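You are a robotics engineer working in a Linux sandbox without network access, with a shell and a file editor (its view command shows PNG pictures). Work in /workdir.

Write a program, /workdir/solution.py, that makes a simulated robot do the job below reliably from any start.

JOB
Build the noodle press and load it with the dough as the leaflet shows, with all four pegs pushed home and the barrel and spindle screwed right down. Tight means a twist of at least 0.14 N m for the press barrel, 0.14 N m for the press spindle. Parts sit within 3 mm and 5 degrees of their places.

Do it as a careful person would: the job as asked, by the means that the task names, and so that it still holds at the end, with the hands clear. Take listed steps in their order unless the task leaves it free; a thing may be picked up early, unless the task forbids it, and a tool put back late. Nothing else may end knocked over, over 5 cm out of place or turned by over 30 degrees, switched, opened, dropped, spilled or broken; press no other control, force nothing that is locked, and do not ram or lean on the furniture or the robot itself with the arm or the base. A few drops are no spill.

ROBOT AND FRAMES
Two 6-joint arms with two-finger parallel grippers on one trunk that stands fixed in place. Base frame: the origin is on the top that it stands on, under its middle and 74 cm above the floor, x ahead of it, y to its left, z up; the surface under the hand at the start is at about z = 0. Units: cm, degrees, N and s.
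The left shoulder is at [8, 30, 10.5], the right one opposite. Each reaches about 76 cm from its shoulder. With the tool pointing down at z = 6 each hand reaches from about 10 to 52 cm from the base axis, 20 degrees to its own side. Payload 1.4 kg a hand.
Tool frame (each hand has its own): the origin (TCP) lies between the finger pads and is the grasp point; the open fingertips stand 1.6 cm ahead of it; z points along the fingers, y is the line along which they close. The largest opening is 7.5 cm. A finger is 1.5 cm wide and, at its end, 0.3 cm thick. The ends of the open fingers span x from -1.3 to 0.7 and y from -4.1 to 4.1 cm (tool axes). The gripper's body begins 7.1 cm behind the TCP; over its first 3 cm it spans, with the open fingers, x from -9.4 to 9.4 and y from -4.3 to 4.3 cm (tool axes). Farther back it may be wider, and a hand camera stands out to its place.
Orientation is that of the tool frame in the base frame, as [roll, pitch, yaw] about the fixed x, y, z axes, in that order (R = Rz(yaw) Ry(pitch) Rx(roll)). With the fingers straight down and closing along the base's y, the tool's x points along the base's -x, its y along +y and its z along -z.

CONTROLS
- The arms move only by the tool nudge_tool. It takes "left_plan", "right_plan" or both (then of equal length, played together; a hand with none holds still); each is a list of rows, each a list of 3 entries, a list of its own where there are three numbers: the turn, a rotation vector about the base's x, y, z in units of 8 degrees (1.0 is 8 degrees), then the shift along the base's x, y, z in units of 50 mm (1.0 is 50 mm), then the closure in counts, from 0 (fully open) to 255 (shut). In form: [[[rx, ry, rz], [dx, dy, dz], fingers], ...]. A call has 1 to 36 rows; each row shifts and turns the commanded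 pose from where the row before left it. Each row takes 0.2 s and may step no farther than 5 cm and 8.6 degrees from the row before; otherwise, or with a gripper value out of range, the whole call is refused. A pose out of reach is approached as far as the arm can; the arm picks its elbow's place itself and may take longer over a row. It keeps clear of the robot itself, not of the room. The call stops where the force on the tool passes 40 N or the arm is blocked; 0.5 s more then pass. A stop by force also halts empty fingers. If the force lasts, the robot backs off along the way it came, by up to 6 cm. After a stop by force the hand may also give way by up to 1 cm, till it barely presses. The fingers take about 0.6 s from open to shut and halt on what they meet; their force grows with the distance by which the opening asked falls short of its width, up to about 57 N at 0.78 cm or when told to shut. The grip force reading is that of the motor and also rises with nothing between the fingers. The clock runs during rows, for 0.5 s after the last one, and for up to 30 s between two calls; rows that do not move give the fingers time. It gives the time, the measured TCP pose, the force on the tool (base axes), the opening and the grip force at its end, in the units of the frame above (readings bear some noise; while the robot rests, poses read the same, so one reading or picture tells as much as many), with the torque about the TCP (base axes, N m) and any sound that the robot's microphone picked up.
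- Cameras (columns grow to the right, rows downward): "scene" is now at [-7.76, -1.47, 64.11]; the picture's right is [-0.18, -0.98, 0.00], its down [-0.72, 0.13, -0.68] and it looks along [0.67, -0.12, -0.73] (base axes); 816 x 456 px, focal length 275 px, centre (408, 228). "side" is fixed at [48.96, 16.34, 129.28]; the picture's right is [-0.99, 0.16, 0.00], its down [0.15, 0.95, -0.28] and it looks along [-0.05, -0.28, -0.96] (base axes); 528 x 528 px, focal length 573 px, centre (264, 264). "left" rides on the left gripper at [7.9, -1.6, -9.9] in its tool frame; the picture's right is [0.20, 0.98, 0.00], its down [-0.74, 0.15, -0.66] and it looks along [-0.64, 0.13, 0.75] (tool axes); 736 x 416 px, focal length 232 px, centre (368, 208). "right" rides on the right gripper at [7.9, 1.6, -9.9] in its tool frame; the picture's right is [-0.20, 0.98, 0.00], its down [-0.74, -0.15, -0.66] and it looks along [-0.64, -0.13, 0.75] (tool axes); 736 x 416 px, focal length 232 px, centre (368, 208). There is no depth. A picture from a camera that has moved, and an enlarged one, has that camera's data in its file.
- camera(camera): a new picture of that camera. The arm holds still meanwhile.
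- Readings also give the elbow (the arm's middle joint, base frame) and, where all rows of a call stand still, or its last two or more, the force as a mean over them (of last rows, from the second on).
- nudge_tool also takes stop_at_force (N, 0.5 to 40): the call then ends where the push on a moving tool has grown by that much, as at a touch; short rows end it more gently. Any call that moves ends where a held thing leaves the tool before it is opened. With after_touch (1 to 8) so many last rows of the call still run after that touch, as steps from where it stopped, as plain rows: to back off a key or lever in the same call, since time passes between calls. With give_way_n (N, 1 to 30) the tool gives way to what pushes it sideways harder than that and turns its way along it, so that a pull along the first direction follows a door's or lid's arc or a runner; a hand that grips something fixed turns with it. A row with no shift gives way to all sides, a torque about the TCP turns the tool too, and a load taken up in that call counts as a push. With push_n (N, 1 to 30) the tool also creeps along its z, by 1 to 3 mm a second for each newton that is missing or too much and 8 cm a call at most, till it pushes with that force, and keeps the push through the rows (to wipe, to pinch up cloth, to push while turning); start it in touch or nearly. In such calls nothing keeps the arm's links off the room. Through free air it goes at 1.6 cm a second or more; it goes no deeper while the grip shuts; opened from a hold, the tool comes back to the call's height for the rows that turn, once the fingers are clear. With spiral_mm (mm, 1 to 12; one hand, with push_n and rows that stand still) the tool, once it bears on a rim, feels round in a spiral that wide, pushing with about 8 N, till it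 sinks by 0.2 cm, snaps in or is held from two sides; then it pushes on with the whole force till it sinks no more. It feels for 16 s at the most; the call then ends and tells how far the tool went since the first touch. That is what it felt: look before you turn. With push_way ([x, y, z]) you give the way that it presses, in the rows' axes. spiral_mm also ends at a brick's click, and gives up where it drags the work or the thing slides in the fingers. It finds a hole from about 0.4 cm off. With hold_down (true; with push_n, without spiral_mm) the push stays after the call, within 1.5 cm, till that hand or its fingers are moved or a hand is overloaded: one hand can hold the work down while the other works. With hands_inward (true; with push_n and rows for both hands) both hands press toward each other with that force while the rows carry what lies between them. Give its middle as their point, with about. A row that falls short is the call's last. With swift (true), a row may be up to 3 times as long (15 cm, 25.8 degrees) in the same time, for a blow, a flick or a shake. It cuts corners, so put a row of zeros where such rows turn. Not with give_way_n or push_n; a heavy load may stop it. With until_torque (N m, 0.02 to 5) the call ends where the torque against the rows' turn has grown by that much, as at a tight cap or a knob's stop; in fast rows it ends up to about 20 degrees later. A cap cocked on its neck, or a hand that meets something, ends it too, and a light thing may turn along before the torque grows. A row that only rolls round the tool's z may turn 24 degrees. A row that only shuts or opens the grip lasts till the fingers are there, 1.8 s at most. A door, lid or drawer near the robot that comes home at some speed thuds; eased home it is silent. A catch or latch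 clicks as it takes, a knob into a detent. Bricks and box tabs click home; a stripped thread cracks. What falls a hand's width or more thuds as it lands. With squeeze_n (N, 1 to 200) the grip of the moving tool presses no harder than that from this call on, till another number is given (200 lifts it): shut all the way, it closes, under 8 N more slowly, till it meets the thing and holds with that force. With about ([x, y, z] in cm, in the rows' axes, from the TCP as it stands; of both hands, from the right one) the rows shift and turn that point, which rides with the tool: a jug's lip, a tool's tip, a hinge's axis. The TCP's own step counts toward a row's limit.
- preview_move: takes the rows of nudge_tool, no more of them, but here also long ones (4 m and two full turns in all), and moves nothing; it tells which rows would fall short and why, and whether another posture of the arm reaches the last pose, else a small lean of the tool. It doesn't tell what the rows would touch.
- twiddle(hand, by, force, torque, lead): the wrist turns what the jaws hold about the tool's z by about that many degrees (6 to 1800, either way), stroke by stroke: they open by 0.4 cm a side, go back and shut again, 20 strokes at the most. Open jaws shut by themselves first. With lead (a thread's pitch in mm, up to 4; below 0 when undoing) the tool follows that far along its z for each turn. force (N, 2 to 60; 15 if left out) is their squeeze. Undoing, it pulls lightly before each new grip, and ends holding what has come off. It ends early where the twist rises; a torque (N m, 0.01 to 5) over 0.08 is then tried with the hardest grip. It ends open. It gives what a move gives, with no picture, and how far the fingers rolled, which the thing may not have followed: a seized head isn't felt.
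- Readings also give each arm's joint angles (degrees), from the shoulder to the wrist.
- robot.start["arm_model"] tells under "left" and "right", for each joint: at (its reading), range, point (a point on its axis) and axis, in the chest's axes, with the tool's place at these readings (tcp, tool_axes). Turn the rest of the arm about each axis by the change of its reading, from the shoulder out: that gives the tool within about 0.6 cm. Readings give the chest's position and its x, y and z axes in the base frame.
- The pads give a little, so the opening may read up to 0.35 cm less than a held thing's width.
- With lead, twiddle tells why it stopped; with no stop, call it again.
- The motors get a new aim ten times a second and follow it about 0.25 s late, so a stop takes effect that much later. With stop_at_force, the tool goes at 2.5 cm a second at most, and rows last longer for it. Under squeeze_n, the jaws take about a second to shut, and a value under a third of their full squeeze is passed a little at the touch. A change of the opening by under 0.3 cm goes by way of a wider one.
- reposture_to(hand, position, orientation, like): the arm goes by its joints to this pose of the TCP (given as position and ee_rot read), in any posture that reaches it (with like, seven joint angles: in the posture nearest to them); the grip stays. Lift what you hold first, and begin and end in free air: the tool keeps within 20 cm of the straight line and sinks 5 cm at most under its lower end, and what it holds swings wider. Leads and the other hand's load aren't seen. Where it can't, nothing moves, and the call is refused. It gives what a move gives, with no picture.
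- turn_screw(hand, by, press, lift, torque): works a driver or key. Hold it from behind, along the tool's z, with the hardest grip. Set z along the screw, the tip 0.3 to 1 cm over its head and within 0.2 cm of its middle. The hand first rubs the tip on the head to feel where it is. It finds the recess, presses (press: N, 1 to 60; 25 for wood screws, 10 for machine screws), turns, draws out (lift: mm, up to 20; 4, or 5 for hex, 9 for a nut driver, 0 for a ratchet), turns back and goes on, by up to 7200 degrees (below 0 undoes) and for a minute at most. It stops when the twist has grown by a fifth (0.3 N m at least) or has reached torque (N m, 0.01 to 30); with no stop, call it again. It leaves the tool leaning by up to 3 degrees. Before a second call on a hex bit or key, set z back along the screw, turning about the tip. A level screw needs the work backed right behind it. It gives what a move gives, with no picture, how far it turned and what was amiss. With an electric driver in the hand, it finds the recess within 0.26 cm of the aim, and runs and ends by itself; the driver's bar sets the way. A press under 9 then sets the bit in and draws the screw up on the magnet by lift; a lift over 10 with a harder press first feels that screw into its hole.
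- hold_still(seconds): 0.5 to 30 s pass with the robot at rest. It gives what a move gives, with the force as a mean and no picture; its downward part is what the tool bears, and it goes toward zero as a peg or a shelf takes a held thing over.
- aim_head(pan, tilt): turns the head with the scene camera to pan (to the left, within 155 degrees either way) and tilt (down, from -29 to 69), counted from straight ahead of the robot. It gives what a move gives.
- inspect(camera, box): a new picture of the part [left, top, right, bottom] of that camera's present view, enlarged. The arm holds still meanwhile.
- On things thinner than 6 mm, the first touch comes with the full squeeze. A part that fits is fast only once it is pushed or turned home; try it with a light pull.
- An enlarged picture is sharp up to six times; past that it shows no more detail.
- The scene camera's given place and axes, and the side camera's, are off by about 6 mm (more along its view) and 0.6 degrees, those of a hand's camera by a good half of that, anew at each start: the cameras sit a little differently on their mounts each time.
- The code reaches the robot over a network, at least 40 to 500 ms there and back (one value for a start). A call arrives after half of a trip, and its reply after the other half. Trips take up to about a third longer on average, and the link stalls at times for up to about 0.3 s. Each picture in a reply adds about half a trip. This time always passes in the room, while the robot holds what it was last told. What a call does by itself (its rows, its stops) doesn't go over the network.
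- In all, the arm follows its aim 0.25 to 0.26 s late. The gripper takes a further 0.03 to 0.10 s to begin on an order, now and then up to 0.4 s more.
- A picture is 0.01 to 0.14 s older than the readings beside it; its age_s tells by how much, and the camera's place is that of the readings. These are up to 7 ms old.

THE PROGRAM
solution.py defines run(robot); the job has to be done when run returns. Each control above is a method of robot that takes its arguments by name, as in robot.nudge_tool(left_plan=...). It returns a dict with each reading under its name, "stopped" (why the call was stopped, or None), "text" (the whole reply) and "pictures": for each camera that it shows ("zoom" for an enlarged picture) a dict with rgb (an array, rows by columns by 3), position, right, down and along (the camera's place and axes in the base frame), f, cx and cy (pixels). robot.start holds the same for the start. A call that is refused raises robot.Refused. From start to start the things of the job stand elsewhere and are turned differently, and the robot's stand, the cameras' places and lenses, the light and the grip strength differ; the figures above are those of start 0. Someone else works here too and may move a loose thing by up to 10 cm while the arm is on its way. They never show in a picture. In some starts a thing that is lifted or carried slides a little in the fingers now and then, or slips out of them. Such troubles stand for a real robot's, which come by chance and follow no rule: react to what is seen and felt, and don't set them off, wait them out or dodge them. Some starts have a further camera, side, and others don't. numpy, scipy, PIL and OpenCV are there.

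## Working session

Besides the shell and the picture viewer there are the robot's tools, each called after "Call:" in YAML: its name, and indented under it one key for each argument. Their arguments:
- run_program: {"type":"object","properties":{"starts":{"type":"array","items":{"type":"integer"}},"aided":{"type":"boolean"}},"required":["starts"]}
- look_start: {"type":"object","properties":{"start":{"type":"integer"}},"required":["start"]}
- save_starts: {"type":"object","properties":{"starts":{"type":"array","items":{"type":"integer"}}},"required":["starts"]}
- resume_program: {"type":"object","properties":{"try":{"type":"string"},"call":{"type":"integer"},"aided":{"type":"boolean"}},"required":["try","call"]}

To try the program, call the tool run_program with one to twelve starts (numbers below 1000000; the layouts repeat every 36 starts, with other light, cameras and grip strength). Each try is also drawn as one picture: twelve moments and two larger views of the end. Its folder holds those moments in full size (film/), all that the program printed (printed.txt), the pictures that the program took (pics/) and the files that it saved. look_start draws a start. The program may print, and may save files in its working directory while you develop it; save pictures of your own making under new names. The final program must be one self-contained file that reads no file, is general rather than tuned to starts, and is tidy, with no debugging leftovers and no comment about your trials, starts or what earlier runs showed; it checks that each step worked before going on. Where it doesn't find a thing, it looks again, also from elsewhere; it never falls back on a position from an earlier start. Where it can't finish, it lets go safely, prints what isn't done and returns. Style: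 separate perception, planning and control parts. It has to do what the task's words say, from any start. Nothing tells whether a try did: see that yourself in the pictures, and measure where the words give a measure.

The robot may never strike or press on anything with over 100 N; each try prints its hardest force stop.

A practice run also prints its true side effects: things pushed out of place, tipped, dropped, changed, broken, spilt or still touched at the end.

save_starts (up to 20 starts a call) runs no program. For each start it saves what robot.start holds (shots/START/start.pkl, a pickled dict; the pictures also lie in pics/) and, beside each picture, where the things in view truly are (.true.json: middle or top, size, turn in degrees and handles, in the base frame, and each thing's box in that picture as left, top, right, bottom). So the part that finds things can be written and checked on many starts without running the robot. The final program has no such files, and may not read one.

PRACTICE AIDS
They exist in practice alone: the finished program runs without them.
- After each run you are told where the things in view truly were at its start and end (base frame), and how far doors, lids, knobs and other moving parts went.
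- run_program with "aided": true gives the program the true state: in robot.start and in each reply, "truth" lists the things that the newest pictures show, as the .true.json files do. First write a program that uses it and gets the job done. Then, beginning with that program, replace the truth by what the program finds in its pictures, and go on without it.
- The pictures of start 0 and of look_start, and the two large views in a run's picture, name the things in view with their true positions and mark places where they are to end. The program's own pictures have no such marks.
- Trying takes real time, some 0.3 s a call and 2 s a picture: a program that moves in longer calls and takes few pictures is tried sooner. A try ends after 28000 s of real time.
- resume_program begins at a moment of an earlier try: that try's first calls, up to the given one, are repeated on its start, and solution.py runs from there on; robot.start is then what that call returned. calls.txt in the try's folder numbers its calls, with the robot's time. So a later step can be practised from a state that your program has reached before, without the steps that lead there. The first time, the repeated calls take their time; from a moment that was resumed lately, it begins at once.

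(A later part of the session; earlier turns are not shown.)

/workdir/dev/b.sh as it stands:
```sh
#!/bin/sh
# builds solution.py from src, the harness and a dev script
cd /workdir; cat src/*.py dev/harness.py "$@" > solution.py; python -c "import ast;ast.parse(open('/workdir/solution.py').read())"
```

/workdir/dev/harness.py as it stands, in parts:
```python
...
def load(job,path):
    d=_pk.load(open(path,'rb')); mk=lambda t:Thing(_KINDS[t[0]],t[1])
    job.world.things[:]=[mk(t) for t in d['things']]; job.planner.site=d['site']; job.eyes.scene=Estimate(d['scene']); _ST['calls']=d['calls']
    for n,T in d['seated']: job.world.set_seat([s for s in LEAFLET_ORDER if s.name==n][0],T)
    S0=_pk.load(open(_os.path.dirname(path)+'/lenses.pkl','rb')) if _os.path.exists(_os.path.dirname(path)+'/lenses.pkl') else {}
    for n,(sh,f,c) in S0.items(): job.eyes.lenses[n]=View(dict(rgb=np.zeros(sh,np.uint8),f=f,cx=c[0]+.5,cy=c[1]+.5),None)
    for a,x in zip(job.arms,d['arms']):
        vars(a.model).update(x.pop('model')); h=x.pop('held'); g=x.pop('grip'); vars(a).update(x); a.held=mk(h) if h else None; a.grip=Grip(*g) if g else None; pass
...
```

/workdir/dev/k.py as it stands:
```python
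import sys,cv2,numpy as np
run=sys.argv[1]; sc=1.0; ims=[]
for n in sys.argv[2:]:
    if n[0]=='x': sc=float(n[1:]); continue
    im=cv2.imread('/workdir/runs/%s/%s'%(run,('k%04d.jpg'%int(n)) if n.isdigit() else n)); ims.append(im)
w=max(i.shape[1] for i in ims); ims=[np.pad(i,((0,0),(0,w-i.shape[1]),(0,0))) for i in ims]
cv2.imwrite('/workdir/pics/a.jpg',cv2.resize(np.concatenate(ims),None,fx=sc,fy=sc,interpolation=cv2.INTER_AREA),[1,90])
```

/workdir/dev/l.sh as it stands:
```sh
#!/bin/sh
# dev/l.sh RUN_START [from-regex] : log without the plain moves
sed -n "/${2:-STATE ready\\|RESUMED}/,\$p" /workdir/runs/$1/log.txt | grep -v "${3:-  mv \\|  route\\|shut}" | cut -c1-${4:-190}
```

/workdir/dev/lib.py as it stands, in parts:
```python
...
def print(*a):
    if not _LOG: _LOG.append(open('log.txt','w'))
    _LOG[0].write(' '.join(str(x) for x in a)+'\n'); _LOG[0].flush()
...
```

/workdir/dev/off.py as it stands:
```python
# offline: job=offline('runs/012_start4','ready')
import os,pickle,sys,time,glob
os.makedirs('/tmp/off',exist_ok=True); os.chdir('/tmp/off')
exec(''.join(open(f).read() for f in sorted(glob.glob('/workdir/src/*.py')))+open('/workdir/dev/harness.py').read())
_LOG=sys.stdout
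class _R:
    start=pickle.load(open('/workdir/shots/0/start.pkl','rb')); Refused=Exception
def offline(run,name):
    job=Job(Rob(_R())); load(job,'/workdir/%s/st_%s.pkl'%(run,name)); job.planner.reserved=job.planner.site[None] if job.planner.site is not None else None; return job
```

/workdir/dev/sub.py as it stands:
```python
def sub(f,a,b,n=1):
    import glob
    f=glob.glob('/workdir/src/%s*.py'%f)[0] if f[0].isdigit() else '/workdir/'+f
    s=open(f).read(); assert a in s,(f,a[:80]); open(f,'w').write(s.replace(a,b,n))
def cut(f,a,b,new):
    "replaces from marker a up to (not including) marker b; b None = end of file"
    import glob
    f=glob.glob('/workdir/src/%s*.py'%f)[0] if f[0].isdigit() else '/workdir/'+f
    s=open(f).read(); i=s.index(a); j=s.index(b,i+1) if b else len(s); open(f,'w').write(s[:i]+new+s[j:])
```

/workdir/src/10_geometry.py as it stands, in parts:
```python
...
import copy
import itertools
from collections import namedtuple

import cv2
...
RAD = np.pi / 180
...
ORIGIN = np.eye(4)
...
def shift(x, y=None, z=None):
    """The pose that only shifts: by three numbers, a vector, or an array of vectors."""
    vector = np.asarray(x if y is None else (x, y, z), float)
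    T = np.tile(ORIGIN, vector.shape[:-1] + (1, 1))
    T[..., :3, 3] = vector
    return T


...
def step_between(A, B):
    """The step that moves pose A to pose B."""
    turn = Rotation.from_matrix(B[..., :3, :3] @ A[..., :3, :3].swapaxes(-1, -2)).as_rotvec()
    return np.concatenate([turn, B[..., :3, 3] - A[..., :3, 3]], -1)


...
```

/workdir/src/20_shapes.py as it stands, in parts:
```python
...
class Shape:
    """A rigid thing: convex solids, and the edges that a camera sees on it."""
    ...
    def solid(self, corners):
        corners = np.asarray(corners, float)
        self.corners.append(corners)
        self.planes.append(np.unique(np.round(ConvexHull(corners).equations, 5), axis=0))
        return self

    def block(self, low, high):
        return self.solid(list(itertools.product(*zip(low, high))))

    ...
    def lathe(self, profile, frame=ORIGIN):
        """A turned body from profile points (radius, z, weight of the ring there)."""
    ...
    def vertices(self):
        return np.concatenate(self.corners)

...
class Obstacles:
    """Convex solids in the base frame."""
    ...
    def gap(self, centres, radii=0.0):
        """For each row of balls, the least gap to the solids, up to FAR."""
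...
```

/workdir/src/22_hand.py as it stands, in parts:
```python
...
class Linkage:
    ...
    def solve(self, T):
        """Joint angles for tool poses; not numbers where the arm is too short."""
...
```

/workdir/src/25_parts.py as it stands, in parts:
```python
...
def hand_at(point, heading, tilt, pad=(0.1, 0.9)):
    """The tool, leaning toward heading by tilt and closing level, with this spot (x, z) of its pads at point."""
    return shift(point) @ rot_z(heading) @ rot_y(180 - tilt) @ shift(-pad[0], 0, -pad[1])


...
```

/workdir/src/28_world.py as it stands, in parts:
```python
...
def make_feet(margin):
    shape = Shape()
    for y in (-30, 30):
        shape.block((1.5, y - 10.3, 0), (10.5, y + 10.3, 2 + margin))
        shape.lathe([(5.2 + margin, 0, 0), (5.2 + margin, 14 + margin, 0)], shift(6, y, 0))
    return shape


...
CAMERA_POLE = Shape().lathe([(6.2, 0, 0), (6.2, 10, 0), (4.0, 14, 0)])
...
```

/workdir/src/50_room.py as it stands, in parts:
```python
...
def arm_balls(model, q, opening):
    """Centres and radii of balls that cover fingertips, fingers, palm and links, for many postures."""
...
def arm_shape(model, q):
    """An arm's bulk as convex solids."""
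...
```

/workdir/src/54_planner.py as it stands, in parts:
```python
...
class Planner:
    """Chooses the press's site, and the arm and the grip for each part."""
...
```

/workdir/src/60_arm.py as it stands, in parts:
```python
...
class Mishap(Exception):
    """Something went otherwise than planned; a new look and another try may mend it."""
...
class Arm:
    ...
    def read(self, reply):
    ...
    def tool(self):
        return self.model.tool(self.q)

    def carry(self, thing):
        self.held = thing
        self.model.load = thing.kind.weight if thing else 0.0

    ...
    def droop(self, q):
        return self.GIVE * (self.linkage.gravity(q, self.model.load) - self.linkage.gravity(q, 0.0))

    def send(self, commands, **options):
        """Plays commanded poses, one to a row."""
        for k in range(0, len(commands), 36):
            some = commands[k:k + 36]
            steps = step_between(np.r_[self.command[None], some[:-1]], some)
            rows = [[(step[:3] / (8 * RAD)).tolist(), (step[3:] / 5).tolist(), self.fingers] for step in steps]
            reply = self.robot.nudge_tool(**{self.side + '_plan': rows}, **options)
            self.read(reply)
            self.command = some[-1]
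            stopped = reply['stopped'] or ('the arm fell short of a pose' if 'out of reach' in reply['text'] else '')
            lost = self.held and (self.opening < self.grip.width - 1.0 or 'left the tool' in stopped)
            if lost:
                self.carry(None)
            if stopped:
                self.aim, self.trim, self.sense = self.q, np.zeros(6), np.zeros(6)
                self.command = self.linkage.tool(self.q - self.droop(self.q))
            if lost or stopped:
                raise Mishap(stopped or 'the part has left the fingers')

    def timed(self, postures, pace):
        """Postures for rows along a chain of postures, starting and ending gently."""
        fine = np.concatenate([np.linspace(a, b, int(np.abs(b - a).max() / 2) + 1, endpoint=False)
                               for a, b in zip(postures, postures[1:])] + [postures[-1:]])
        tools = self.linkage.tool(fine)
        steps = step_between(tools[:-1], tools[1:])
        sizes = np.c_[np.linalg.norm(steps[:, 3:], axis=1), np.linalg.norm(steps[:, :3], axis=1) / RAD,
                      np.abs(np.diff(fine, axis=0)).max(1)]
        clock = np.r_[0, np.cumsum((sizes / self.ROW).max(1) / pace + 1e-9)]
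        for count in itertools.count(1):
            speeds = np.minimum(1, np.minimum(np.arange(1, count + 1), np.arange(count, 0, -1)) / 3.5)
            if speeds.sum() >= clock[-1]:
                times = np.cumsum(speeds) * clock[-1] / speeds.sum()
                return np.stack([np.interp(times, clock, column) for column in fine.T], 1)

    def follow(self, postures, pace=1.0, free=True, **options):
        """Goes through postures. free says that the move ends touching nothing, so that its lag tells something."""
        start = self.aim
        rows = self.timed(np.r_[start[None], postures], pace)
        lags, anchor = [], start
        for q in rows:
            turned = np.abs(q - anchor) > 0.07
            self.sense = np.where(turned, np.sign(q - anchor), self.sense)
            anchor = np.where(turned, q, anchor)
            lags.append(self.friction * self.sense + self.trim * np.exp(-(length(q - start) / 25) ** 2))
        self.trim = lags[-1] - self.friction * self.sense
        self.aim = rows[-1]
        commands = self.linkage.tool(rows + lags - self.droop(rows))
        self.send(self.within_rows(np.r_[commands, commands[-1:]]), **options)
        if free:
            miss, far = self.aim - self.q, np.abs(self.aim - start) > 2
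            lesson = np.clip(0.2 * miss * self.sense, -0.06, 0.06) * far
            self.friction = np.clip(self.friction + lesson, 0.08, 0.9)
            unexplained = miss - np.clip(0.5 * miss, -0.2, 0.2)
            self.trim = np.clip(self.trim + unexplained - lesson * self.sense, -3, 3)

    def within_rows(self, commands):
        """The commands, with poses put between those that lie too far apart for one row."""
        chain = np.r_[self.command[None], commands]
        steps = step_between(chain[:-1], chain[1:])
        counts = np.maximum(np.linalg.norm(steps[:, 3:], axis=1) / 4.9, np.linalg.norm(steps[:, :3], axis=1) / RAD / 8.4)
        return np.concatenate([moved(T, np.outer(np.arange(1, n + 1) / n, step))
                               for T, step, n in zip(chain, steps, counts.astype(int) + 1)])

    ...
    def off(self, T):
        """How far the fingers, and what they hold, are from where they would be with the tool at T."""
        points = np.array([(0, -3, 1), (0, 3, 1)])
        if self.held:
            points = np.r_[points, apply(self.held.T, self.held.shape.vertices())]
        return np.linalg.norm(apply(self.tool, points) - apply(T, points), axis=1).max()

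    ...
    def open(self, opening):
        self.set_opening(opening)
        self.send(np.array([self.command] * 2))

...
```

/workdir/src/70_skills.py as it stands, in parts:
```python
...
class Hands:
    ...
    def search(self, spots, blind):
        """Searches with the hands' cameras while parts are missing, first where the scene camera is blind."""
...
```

```bash
cd /workdir; export OMP_NUM_THREADS=1; grep -n " mv " runs/021_start4/log.txt | tail -3 | cut -c1-170; cat > /tmp/a.py <<'E'
exec(open('/workdir/dev/off.py').read())
import re
job=offline('runs/017_start4','t04'); L,R=job.arms
out=pickle.load(open('/workdir/runs/020_start4/probe.pkl','rb'))
Obstacles.FAR=20.
def hull(y,h,r=4):
    s=Shape().lathe([(r, 0, 0), (r, h, 0)], shift(6, y, 0)).block((2.3, y - 10.3, 0), (9.7, y + 10.3, .6))
    return Shape().solid(s.vertices())
extra=L.model.solve(hand_at((23.9,-28.6,4.2),-40,47,(0,0)))
B=arm_balls(L.model,extra[None],3.3)
print([[round(o.gap(*b)[0],1) for b in B] for o in [Obstacles([(s,ORIGIN)]) for s in (CAMERA_POLE,make_feet(0),arm_shape(R.model,Planner.PARK))]])
for h in (6,9,12):
  o=Obstacles([(hull(30,h),ORIGIN),(hull(-30,h),ORIGIN)])
  d=lambda q:min(o.gap(*b)[0] for b in arm_balls(L.model,q[None],7.5)[:3])
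  ok=[];bad=[]
  for qs,t in out:
    m=re.search(r'row (\d+): ([^;]*); short by ([\d.]+)',t)
    if not m: ok.append(d(qs[-1]))
    else: k=int(m.group(1))-1; bad.append(d(qs[k]))
  print(h,np.sort(ok)[:12],np.sort(bad)[::-1][:12],d(extra))
E
python /tmp/a.py
```

```text
19:#454 t897    mv r free (28.86 -43.71 34.32 y150.8 t130.3) miss [-0.00 -0.22 -0.21 | -0.3 0.3 0.1] F [-0.2, 0.1, -0.9] M [-0.02, 0.01, -0.02] op 3.38 
21:#455 t905    mv l free (25.23 -29.99 7.24 y140.4 t132.5) miss [-0.01 0.03 0.41 | -0.6 -0.1 -0.1] F [0.6, -3.0, -0.2] M [0.07, 0.01, 0.02] op 3.31 
23:#458 t908    mv l free (25.20 -29.82 3.56 y139.6 t133.9) miss [-0.14 0.17 -0.54 | 0.9 0.3 -0.1] F [0.7, -1.5, 0.6] M [0.01, -0.02, 0.0] op 3.31 
[[np.float64(20.0), np.float64(20.0), np.float64(16.6), np.float64(6.6)], [np.float64(10.0), np.float64(6.4), np.float64(1.5), np.float64(3.7)], [np.float64(18.2), np.float64(13.2), np.float64(6.9), np.float64(4.8)]]
6 [1.46 1.48 1.89 2.24 2.49 2.65 2.69 2.87 2.92 2.94 3.24 3.24] [9.   8.18 7.82 7.51 6.24 5.26 5.25 5.02 4.77 4.73 4.54 3.41] 2.4976070404052733
9 [1.06 1.21 1.46 1.58 1.58 1.99 2.02 2.18 2.24 2.24 2.47 2.61] [7.22 7.12 6.   4.87 4.51 4.02 3.34 3.08 2.86 2.53 2.49 2.23] 1.9062941551208497
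12 [-0.24  0.66  0.74  1.16  1.19  1.22  1.42  1.46  1.56  1.68  1.68  1.79] [4.29 4.12 3.   2.85 2.41 2.29 1.87 1.75 1.7  1.59 1.47 1.19] 1.4866021156311036
```

```bash
cd /workdir; export OMP_NUM_THREADS=1; cat > /tmp/e.py <<'E'
exec(open('/workdir/dev/sub.py').read())
sub('28',"shape.block((1.5, y - 10.3, 0), (10.5, y + 10.3, 2 + margin))","shape.block((2 - margin, y - 10.3 - margin, 0), (10 + margin, y + 10.3 + margin, 1.5 + margin))")
sub('10',"import itertools\n","import itertools\nimport re\n")
cut('60',"    def send(self","    def timed",'''    def send(self, commands, **options):
        """Plays commanded poses, one to a row. A few rows that the robot cuts short are passed over."""
        patience = 4
        while len(commands):
            commands = self.within_rows(commands)
            some = commands[:36]
            steps = step_between(np.r_[self.command[None], some[:-1]], some)
            rows = [[(step[:3] / (8 * RAD)).tolist(), (step[3:] / 5).tolist(), self.fingers] for step in steps]
            reply = self.robot.nudge_tool(**{self.side + '_plan': rows}, **options)
            self.read(reply)
            stopped, short = reply['stopped'], re.search(r'out of reach.*?row (\\d+)', reply['text'])
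            self.command = self.linkage.tool(self.q - self.droop(self.q)) if stopped or short else some[-1]
            commands = commands[int(short[1]) + 1 if short else 36:]
            patience -= bool(short)
            if short and not (patience and len(commands)):
                stopped = 'the arm fell short of a pose'
            if self.held and (self.opening < self.grip.width - 1.0 or 'left the tool' in (stopped or '')):
                self.carry(None)
                stopped = stopped or 'the part has left the fingers'
            if stopped:
                self.aim, self.trim, self.sense = self.q, np.zeros(6), np.zeros(6)
                self.command = self.linkage.tool(self.q - self.droop(self.q))
                raise Mishap(stopped)

''')
sub('60',"self.send(self.within_rows(np.r_[commands, commands[-1:]]), **options)","self.send(np.r_[commands, commands[-1:]], **options)")
E
python /tmp/e.py; dev/b.sh dev/r1.py
```

```text
(no output)
```

Call:
resume_program:
  try: "017_start4"
  call: 438

```text
start 4: the program ran to its end; ended at 1229 s after 181 calls; force stops 0; side effects: np barrel is still touched; picture: runs/022_start4/film.png
truly, at the start (base frame, cm): press base middle [53.3, 17.3, 1.6], turned -162.0 degrees; press post middle [48.8, 48.6, 13.3], turned -92.0 degrees; press post middle [48.6, 39.6, 13.3], turned -92.0 degrees; steel bowl middle [24.0, 1.1, 2.2], turned -81.0 degrees; press bed middle [26.7, 20.9, 1.3], turned 180.0 degrees; noodle die middle [8.6, -7.6, 0.8], turned 124.0 degrees; rice dough middle [29.4, -43.2, 1.4], turned -40.0 degrees; press plunger middle [41.4, -40.4, 2.4], turned -23.0 degrees; press beam middle [25.3, 45.3, 1.5], turned 81.0 degrees; press peg middle [25.6, -22.6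, 1.4], turned 88.0 degrees; press peg middle [25.1, -29.7, 1.4], turned -65.0 degrees; press peg middle [23.7, -16.9, 1.4], turned 31.0 degrees; press peg middle [5.2, -16.1, 0.9], turned -92.0 degrees; press barrel middle [30.7, -22.5, 3.6], turned -90.0 degrees; press spindle middle [41.7, -27.1, 4.4], turned -136.0 degrees; fittings tray middle [32.2, -22.5, 1.6], turned -90.0 degrees
truly, at the end (base frame, cm): press base middle [37.4, 5.3, 1.6], turned -85.0 degrees; press post middle [38.0, -2.7, 13.4], turned -85.0 degrees; press post middle [36.6, 13.3, 13.4], turned 95.0 degrees; steel bowl middle [37.3, 5.3, 5.0], turned -49.0 degrees; press bed middle [37.3, 5.2, 10.1], turned -85.0 degrees; noodle die middle [37.3, 5.2, 11.6], turned -7.0 degrees; rice dough middle [29.4, -43.2, 1.4], turned -40.0 degrees; press plunger middle [41.4, -40.4, 2.4], turned -23.0 degrees; press beam middle [25.3, 45.3, 1.5], turned 81.0 degrees; press peg middle [25.6, -22.6, 1.4], turned 88.0 degrees; press peg middle [38.1, -2.8, 11.5], turned 96.0 degrees; press peg middle [36.6, 13.3, 11.5], turned -85.0 degrees; press peg middle [5.2, -16.1, 0.9], turned -92.0 degrees; press barrel middle [37.4, 5.4, 16.2], turned 113.0 degrees; press spindle middle [41.7, -27.1, 4.4], turned -136.0 degrees; fittings tray middle [32.2, -22.5, 1.6], turned -90.0 degrees
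it_part,seat); dump(job,'s%02d'%k); at='s%02d'%k
    ~~~~~~~~~~^^^^^^^^^^^^^^^^^^^
  File "solution.py", line 2653, in insist
    raise Stuck(str(trouble))
<run_path>.Stuck: the barrel does not go in
```

```bash
cd /workdir; dev/l.sh 022_start4 RESUMED | head -110
```

```text
#438 t862 RESUMED /workdir/runs/017_start4/st_t04.pkl 0.30
#438 t862  PLAN right peg (24.33 -17.59 0.49 y31.7 t0.0) cost 5.2 grip 1 tool tilt 0 head 32 put (20.00 -7.00 0.00 y0.0 t0.0) cpu 1.9
#441 t869   LOOK k0441 right True q mera=0.81 sure=0.85 tool [-0.02 -0.02 -0.07 | -0.0 -0.2 0.1] peg[-0.03 -0.01 -0.01 | -0.1 -0.1 -0.2]  cpu 0.2
#447 t882   LOOK k0447 right True q held=0.85 mera=0.80 tool [-0.02 0.07 0.02 | -0.1 0.3 -0.0]  held [-0.10 -0.00 0.07 | 0.1 -0.3 -0.1] cpu 0.1
#452 t891  PLAN left peg (20.00 -7.00 0.00 y0.0 t0.0) cost 2.5 grip 5 tool tilt 47 head 0 put None cpu 0.1
#456 t901   LOOK k0456 left True q mera=0.78 sure=0.84 tool [-0.02 -0.06 -0.07 | 0.1 0.2 0.1] peg[-0.14 0.05 -0.03 | 0.0 0.2 -0.0]  cpu 0.2
#465 t923   LOOK k0465 left True q held=0.85 mera=0.76 sure=0.70 tool [0.05 0.09 0.00 | 0.1 0.1 -0.2] base[0.44 0.28 -0.02 | -0.1 -0.1 0.4] held [0.14 -0.00 -0.06 | -0.1 3.5 -0.3] cpu 0.2
#466 t923   HEAD k0466 True 0.74 0.80 part [0.13 -0.12 0.07 | -0.9 -0.2 1.0] cam [0.52 -0.41 -0.16 | 0.3 0.1 0.5]
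#469 t931  PUSHED second lower peg True dist 2.33
#475 t937   CHECK k0475 second lower peg q mera=0.77 sure=0.65 sure=0.79 [0.22 -0.08 0.08 | -1.3 0.6 1.7]
#475 t937 STATE s05 real 89
#478 t944   LOOK k0478 left True q mera=0.74 sure=0.64 tool [0.07 -0.00 -0.06 | -0.0 -0.1 -0.1] base[0.62 0.10 -0.04 | 0.3 0.3 5.1]  cpu 0.2
#488 t965   CHECK k0488 second lower peg q mera=0.60 sure=0.74 sure=0.86 [-0.06 -0.18 0.06 | 0.4 0.7 0.0]
#488 t965 HOME 3.17
#488 t965 STATE t05 real 117
#488 t965  PLAN right die (9.21 -8.34 -0.06 y-25.0 t0.0) cost 1.0 grip 2 tool tilt 30 head 140 put None cpu 0.0
#492 t978   LOOK k0492 right True q mera=0.81 sure=0.87 tool [0.06 0.00 0.04 | 0.1 -0.1 -0.1] die[-0.14 0.10 -0.02 | 0.0 0.0 -0.0]  cpu 0.1
#501 t1000   LOOK k0501 right True q held=0.82 mera=0.44 sure=0.76 tool [-0.10 0.09 0.03 | -0.1 0.1 0.3] base[-0.64 -0.45 0.20 | -0.2 -0.4 -6.2] held [-0.01 -0.03 -0.04 | 0.0 -0.4 -0.0] cpu 
#502 t1000   HEAD k0502 False 0.77 0.00 part [0.00 0.00 0.00 | 0.0 0.0 0.0] cam [0.24 -0.23 0.05 | 0.2 0.1 -0.1]
#506 t1007   LOOK k0506 right True q held=0.82 mera=0.74 sure=0.76 tool [0.02 0.10 -0.08 | 0.0 0.1 0.0] base[-0.02 0.15 -0.04 | -0.0 -0.1 0.1] held [-0.02 -0.01 0.02 | -0.0 -0.2 0.0] cpu 0.2
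#507 t1007   HEAD k0507 False 0.77 0.00 part [0.00 0.00 0.00 | 0.0 0.0 0.0] cam [0.19 -0.11 0.01 | 0.2 0.1 -0.0]
#509 t1012  PUSHED die True dist 0.19
#515 t1019   CHECK k0515 die q mera=0.73 sure=0.65 sure=0.65 [-0.01 0.13 0.11 | 8.2 1.4 -0.1]
#515 t1019 STATE s06 real 190
#515 t1019  PLAN left barrel (31.41 -23.21 0.49 y-30.1 t0.1) cost 0.3 grip 2 tool tilt 35 head -75 put None cpu 0.0
#519 t1032   LOOK k0519 left True q mera=0.79 sure=0.80 tool [0.01 0.10 -0.06 | -0.4 -0.1 0.1] barrel[-0.10 0.26 0.02 | -0.2 -0.1 0.0]  cpu 0.1
#527 t1050   LOOK k0527 left True q held=0.85 mera=0.70 sure=0.64 tool [-0.05 -0.07 0.05 | -0.1 0.1 -0.1] base[0.08 0.07 -0.01 | 0.1 0.1 -0.0] held [0.02 -0.03 -0.05 | 0.1 0.5 -0.1] cpu 0.3
#528 t1050   HEAD k0528 False 0.76 0.00 part [0.00 0.00 0.00 | 0.0 0.0 0.0] cam [0.13 -0.02 0.00 | 0.2 0.0 0.0]
#534 t1066  WIGGLE barrel -0.43 dist 0.54
#535 t1068  PUSHED barrel False dist 0.54
#538 t1070   LOOK k0538 left True q held=0.86 mera=0.69 sure=0.61 tool [-0.02 -0.07 -0.01 | -0.1 0.1 -0.1] base[-0.05 -0.02 -0.01 | 0.0 0.0 -0.1] held [0.11 0.02 -0.09 | -0.2 1.4 0.2] cpu 0.
#539 t1070   HEAD k0539 False 0.76 0.00 part [0.00 0.00 0.00 | 0.0 0.0 0.0] cam [0.24 -0.16 -0.05 | 0.2 0.1 0.1]
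#545 t1087  WIGGLE barrel -0.45 dist 0.54
#546 t1088  PUSHED barrel False dist 0.53
#549 t1091   LOOK k0549 left True q held=0.83 mera=0.70 sure=0.61 tool [-0.01 -0.02 -0.02 | -0.0 0.1 0.0] base[0.02 -0.04 -0.00 | -0.0 0.0 -0.3] held [0.10 0.01 -0.09 | -0.1 1.3 0.1] cpu 0.2
#550 t1091   HEAD k0550 False 0.76 0.00 part [0.00 0.00 0.00 | 0.0 0.0 0.0] cam [0.16 -0.14 -0.03 | 0.2 0.1 0.0]
#553 t1094   LOOK k0553 left True q held=0.86 mera=0.68 sure=0.56 tool [0.02 -0.00 0.03 | 0.0 0.0 0.0] base[-0.08 -0.09 -0.01 | 0.0 0.0 -0.2] held [0.00 -0.01 -0.00 | 0.2 0.0 -0.2] cpu 0.2
#554 t1094   HEAD k0554 False 0.75 0.00 part [0.00 0.00 0.00 | 0.0 0.0 0.0] cam [0.10 -0.18 -0.03 | 0.3 0.1 -0.1]
#562 t1115  WIGGLE barrel -0.44 dist 0.57
#563 t1117  PUSHED barrel False dist 0.57
#564 t1119 MISHAP Mishap the barrel does not go in insert < fit_part < insist
#568 t1131   LOOK k0568 left True q held=0.84 mera=0.75 tool [-0.05 0.16 -0.15 | 0.1 -0.2 -0.1]  held [0.09 0.02 -0.03 | -0.1 1.3 0.1] cpu 0.1
#581 t1148   REVIEW missing [] cpu 0.4
#581 t1148   FOUND [] cpu 0.0
#581 t1148  PLAN right barrel (16.50 3.50 0.00 y-135.0 t0.0) cost 0.5 grip 2 tool tilt 35 head 120 put None cpu 0.1
#584 t1158   LOOK k0584 right True q mera=0.79 sure=0.82 tool [0.03 0.10 -0.03 | 0.1 -0.2 -0.3] barrel[-0.02 -0.22 0.03 | 0.0 -0.0 0.0]  cpu 0.1
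#591 t1174   LOOK k0591 right True q held=0.87 mera=0.72 sure=0.59 tool [-0.04 0.06 -0.01 | -0.0 0.1 0.2] base[0.07 -0.15 -0.00 | 0.0 -0.0 0.2] held [0.02 0.02 -0.01 | -0.1 0.6 0.1] cpu 0.3
#592 t1174   HEAD k0592 False 0.77 0.00 part [0.00 0.00 0.00 | 0.0 0.0 0.0] cam [0.34 -0.25 -0.11 | 0.2 0.1 -0.1]
#598 t1191  WIGGLE barrel -0.41 dist 0.59
#599 t1192  PUSHED barrel False dist 0.59
#602 t1195   LOOK k0602 right True q held=0.87 mera=0.73 sure=0.66 tool [-0.00 0.02 -0.02 | -0.0 0.0 0.1] base[0.02 -0.04 -0.00 | -0.0 -0.0 0.3] held [0.15 -0.02 -0.11 | 0.2 2.3 -0.1] cpu 0.
#603 t1195   HEAD k0603 False 0.79 0.00 part [0.00 0.00 0.00 | 0.0 0.0 0.0] cam [0.22 -0.28 -0.07 | 0.1 0.1 0.0]
#608 t1210  WIGGLE barrel -0.43 dist 0.59
#609 t1211  PUSHED barrel False dist 0.60
#612 t1213   LOOK k0612 right True q held=0.87 mera=0.71 sure=0.60 tool [-0.02 0.01 0.01 | 0.0 0.1 0.0] base[-0.02 -0.00 -0.00 | -0.0 0.0 0.0] held [0.10 -0.00 -0.08 | -0.0 1.6 0.0] cpu 0.2
#613 t1213   HEAD k0613 False 0.76 0.00 part [0.00 0.00 0.00 | 0.0 0.0 0.0] cam [0.17 -0.25 -0.04 | 0.1 0.1 0.0]
#617 t1225  WIGGLE barrel -0.42 dist 0.53
#618 t1226  PUSHED barrel False dist 0.56
#619 t1229 MISHAP Mishap the barrel does not go in insert < fit_part < insist
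#619 t1229 Traceback (most recent call last):
  File "solution.py", line 2806, in run
    job.insist(job.fit_part,seat); dump(job,'s%02d'%k); at='s%02d'%k
    ~~~~~~~~~~^^^^^^^^^^^^^^^^^^^
  File "solution.py", line 2653, in insist
    raise Stuck(str(trouble))
<run_path>.Stuck: the barrel does not go in
```

```bash
cd /workdir; python dev/k.py 022_start4 465 478 515 527 x0.95
```

```text
(no output)
```

View /workdir/pics/a.jpg

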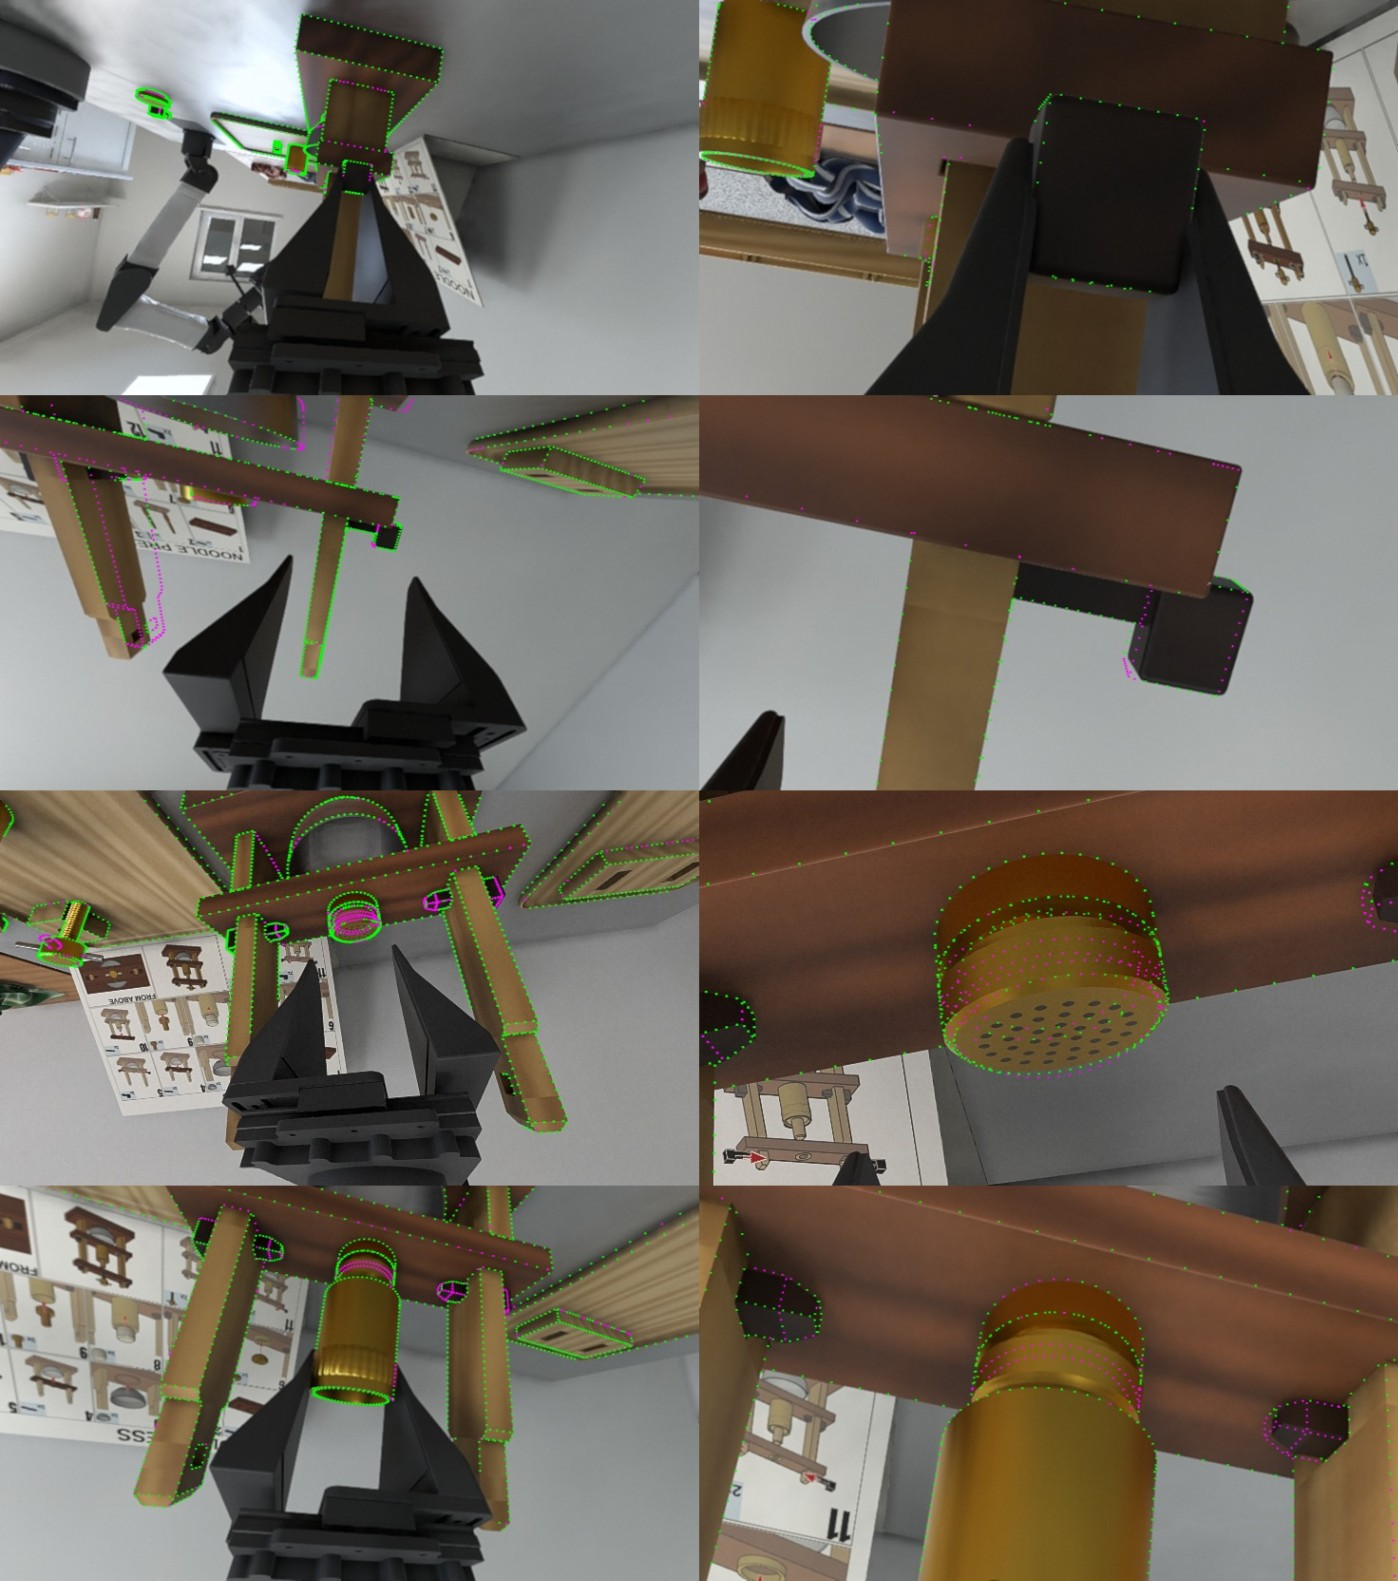

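```bash
cd /workdir; ls; wc -l src/*; cat dev/b.sh; cat dev/r1.py; ls runs | tail -8
```

```text
dev
old
pics
runs
shots
solution.py
src
start0
   155 src/10_geometry.py
   205 src/20_shapes.py
   132 src/22_hand.py
   227 src/25_parts.py
    98 src/28_world.py
   265 src/30_fit.py
   180 src/32_finder.py
    74 src/35_calibration.py
   223 src/40_eyes.py
   198 src/50_room.py
    75 src/52_holds.py
   289 src/54_planner.py
   174 src/60_arm.py
   169 src/70_skills.py
   209 src/80_job.py
  2673 total
#!/bin/sh
# builds solution.py from src, the harness and a dev script
cd /workdir; cat src/*.py dev/harness.py "$@" > solution.py; python -c "import ast;ast.parse(open('/workdir/solution.py').read())"
LAST=8; Job.TRIES=2
def screw(job,seat,N=24,sq=8):
    tu=job.planner.turning_for(seat); arm=tu.arm; log('TURN',arm.side,tu.cost,180-tilt_of(tu.grip.pose),tu.heading,tu.span)
    op=opening_for(tu.grip.width,0.6)
    def tools(a,b):
        P=job.press.T@shift(job.world.seated[seat][:3,3]); return P@rot_z(np.linspace(a,b,10))@tu.grip.pose
    mid=tu.heading-tu.span/2
    T=tools(mid,mid)[0]; back=shift(-4.5*T[:3,2])@T
    job.travel(arm,arm.model.solve(back),op)
    job.world.set_seat(seat,job.seat_error(arm,seat,job.world.seated[seat])[1])
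    arm.slide(tools(mid,mid)[0]); arm.trace(tools(mid,tu.heading),0.6)
    for k in range(N):
        m0=arm.torque; arm.shut(sq); m1=arm.torque; w=arm.opening
        arm.trace(tools(tu.heading,tu.heading-tu.span),0.5,False); m2=arm.torque
        arm.open(op); m3=arm.torque
        log('STROKE',k,w,m0,m1,m2,m3)
        if k%4==3:
            T=job.seat_error(arm,seat,job.world.seated[seat])[1]; job.world.set_seat(seat,T); log('HEIGHT',ps(T))
        arm.trace(tools(tu.heading-tu.span,tu.heading),0.8)
def run(robot):
    job=Job(Rob(robot))
    try:
        at=resume(job)
        if not at:
            job.get_ready(); dump(job,'ready'); at='ready'
        if at=='ready':
            job.insist(job.place_base); dump(job,'base')
        job.planner.reserved=job.planner.site[None]
        for k,seat in enumerate(LEAFLET_ORDER[:LAST]):
            if seat not in job.world.seated:
                job.insist(job.fit_part,seat); dump(job,'s%02d'%k); at='s%02d'%k
            if at=='s%02d'%k:
                if seat.kind is PEG: log('HOME',job.insist(job.push_home,seat)); dump(job,'t%02d'%k)
                if seat.kind in TURNING_GRIPS: screw(job,seat); dump(job,'t%02d'%k)
    except Exception: log(_tb.format_exc()); print(_tb.format_exc()[-200:])
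016_start14
016_start4
017_start4
018_start4
019_start4
020_start4
021_start4
022_start4
```

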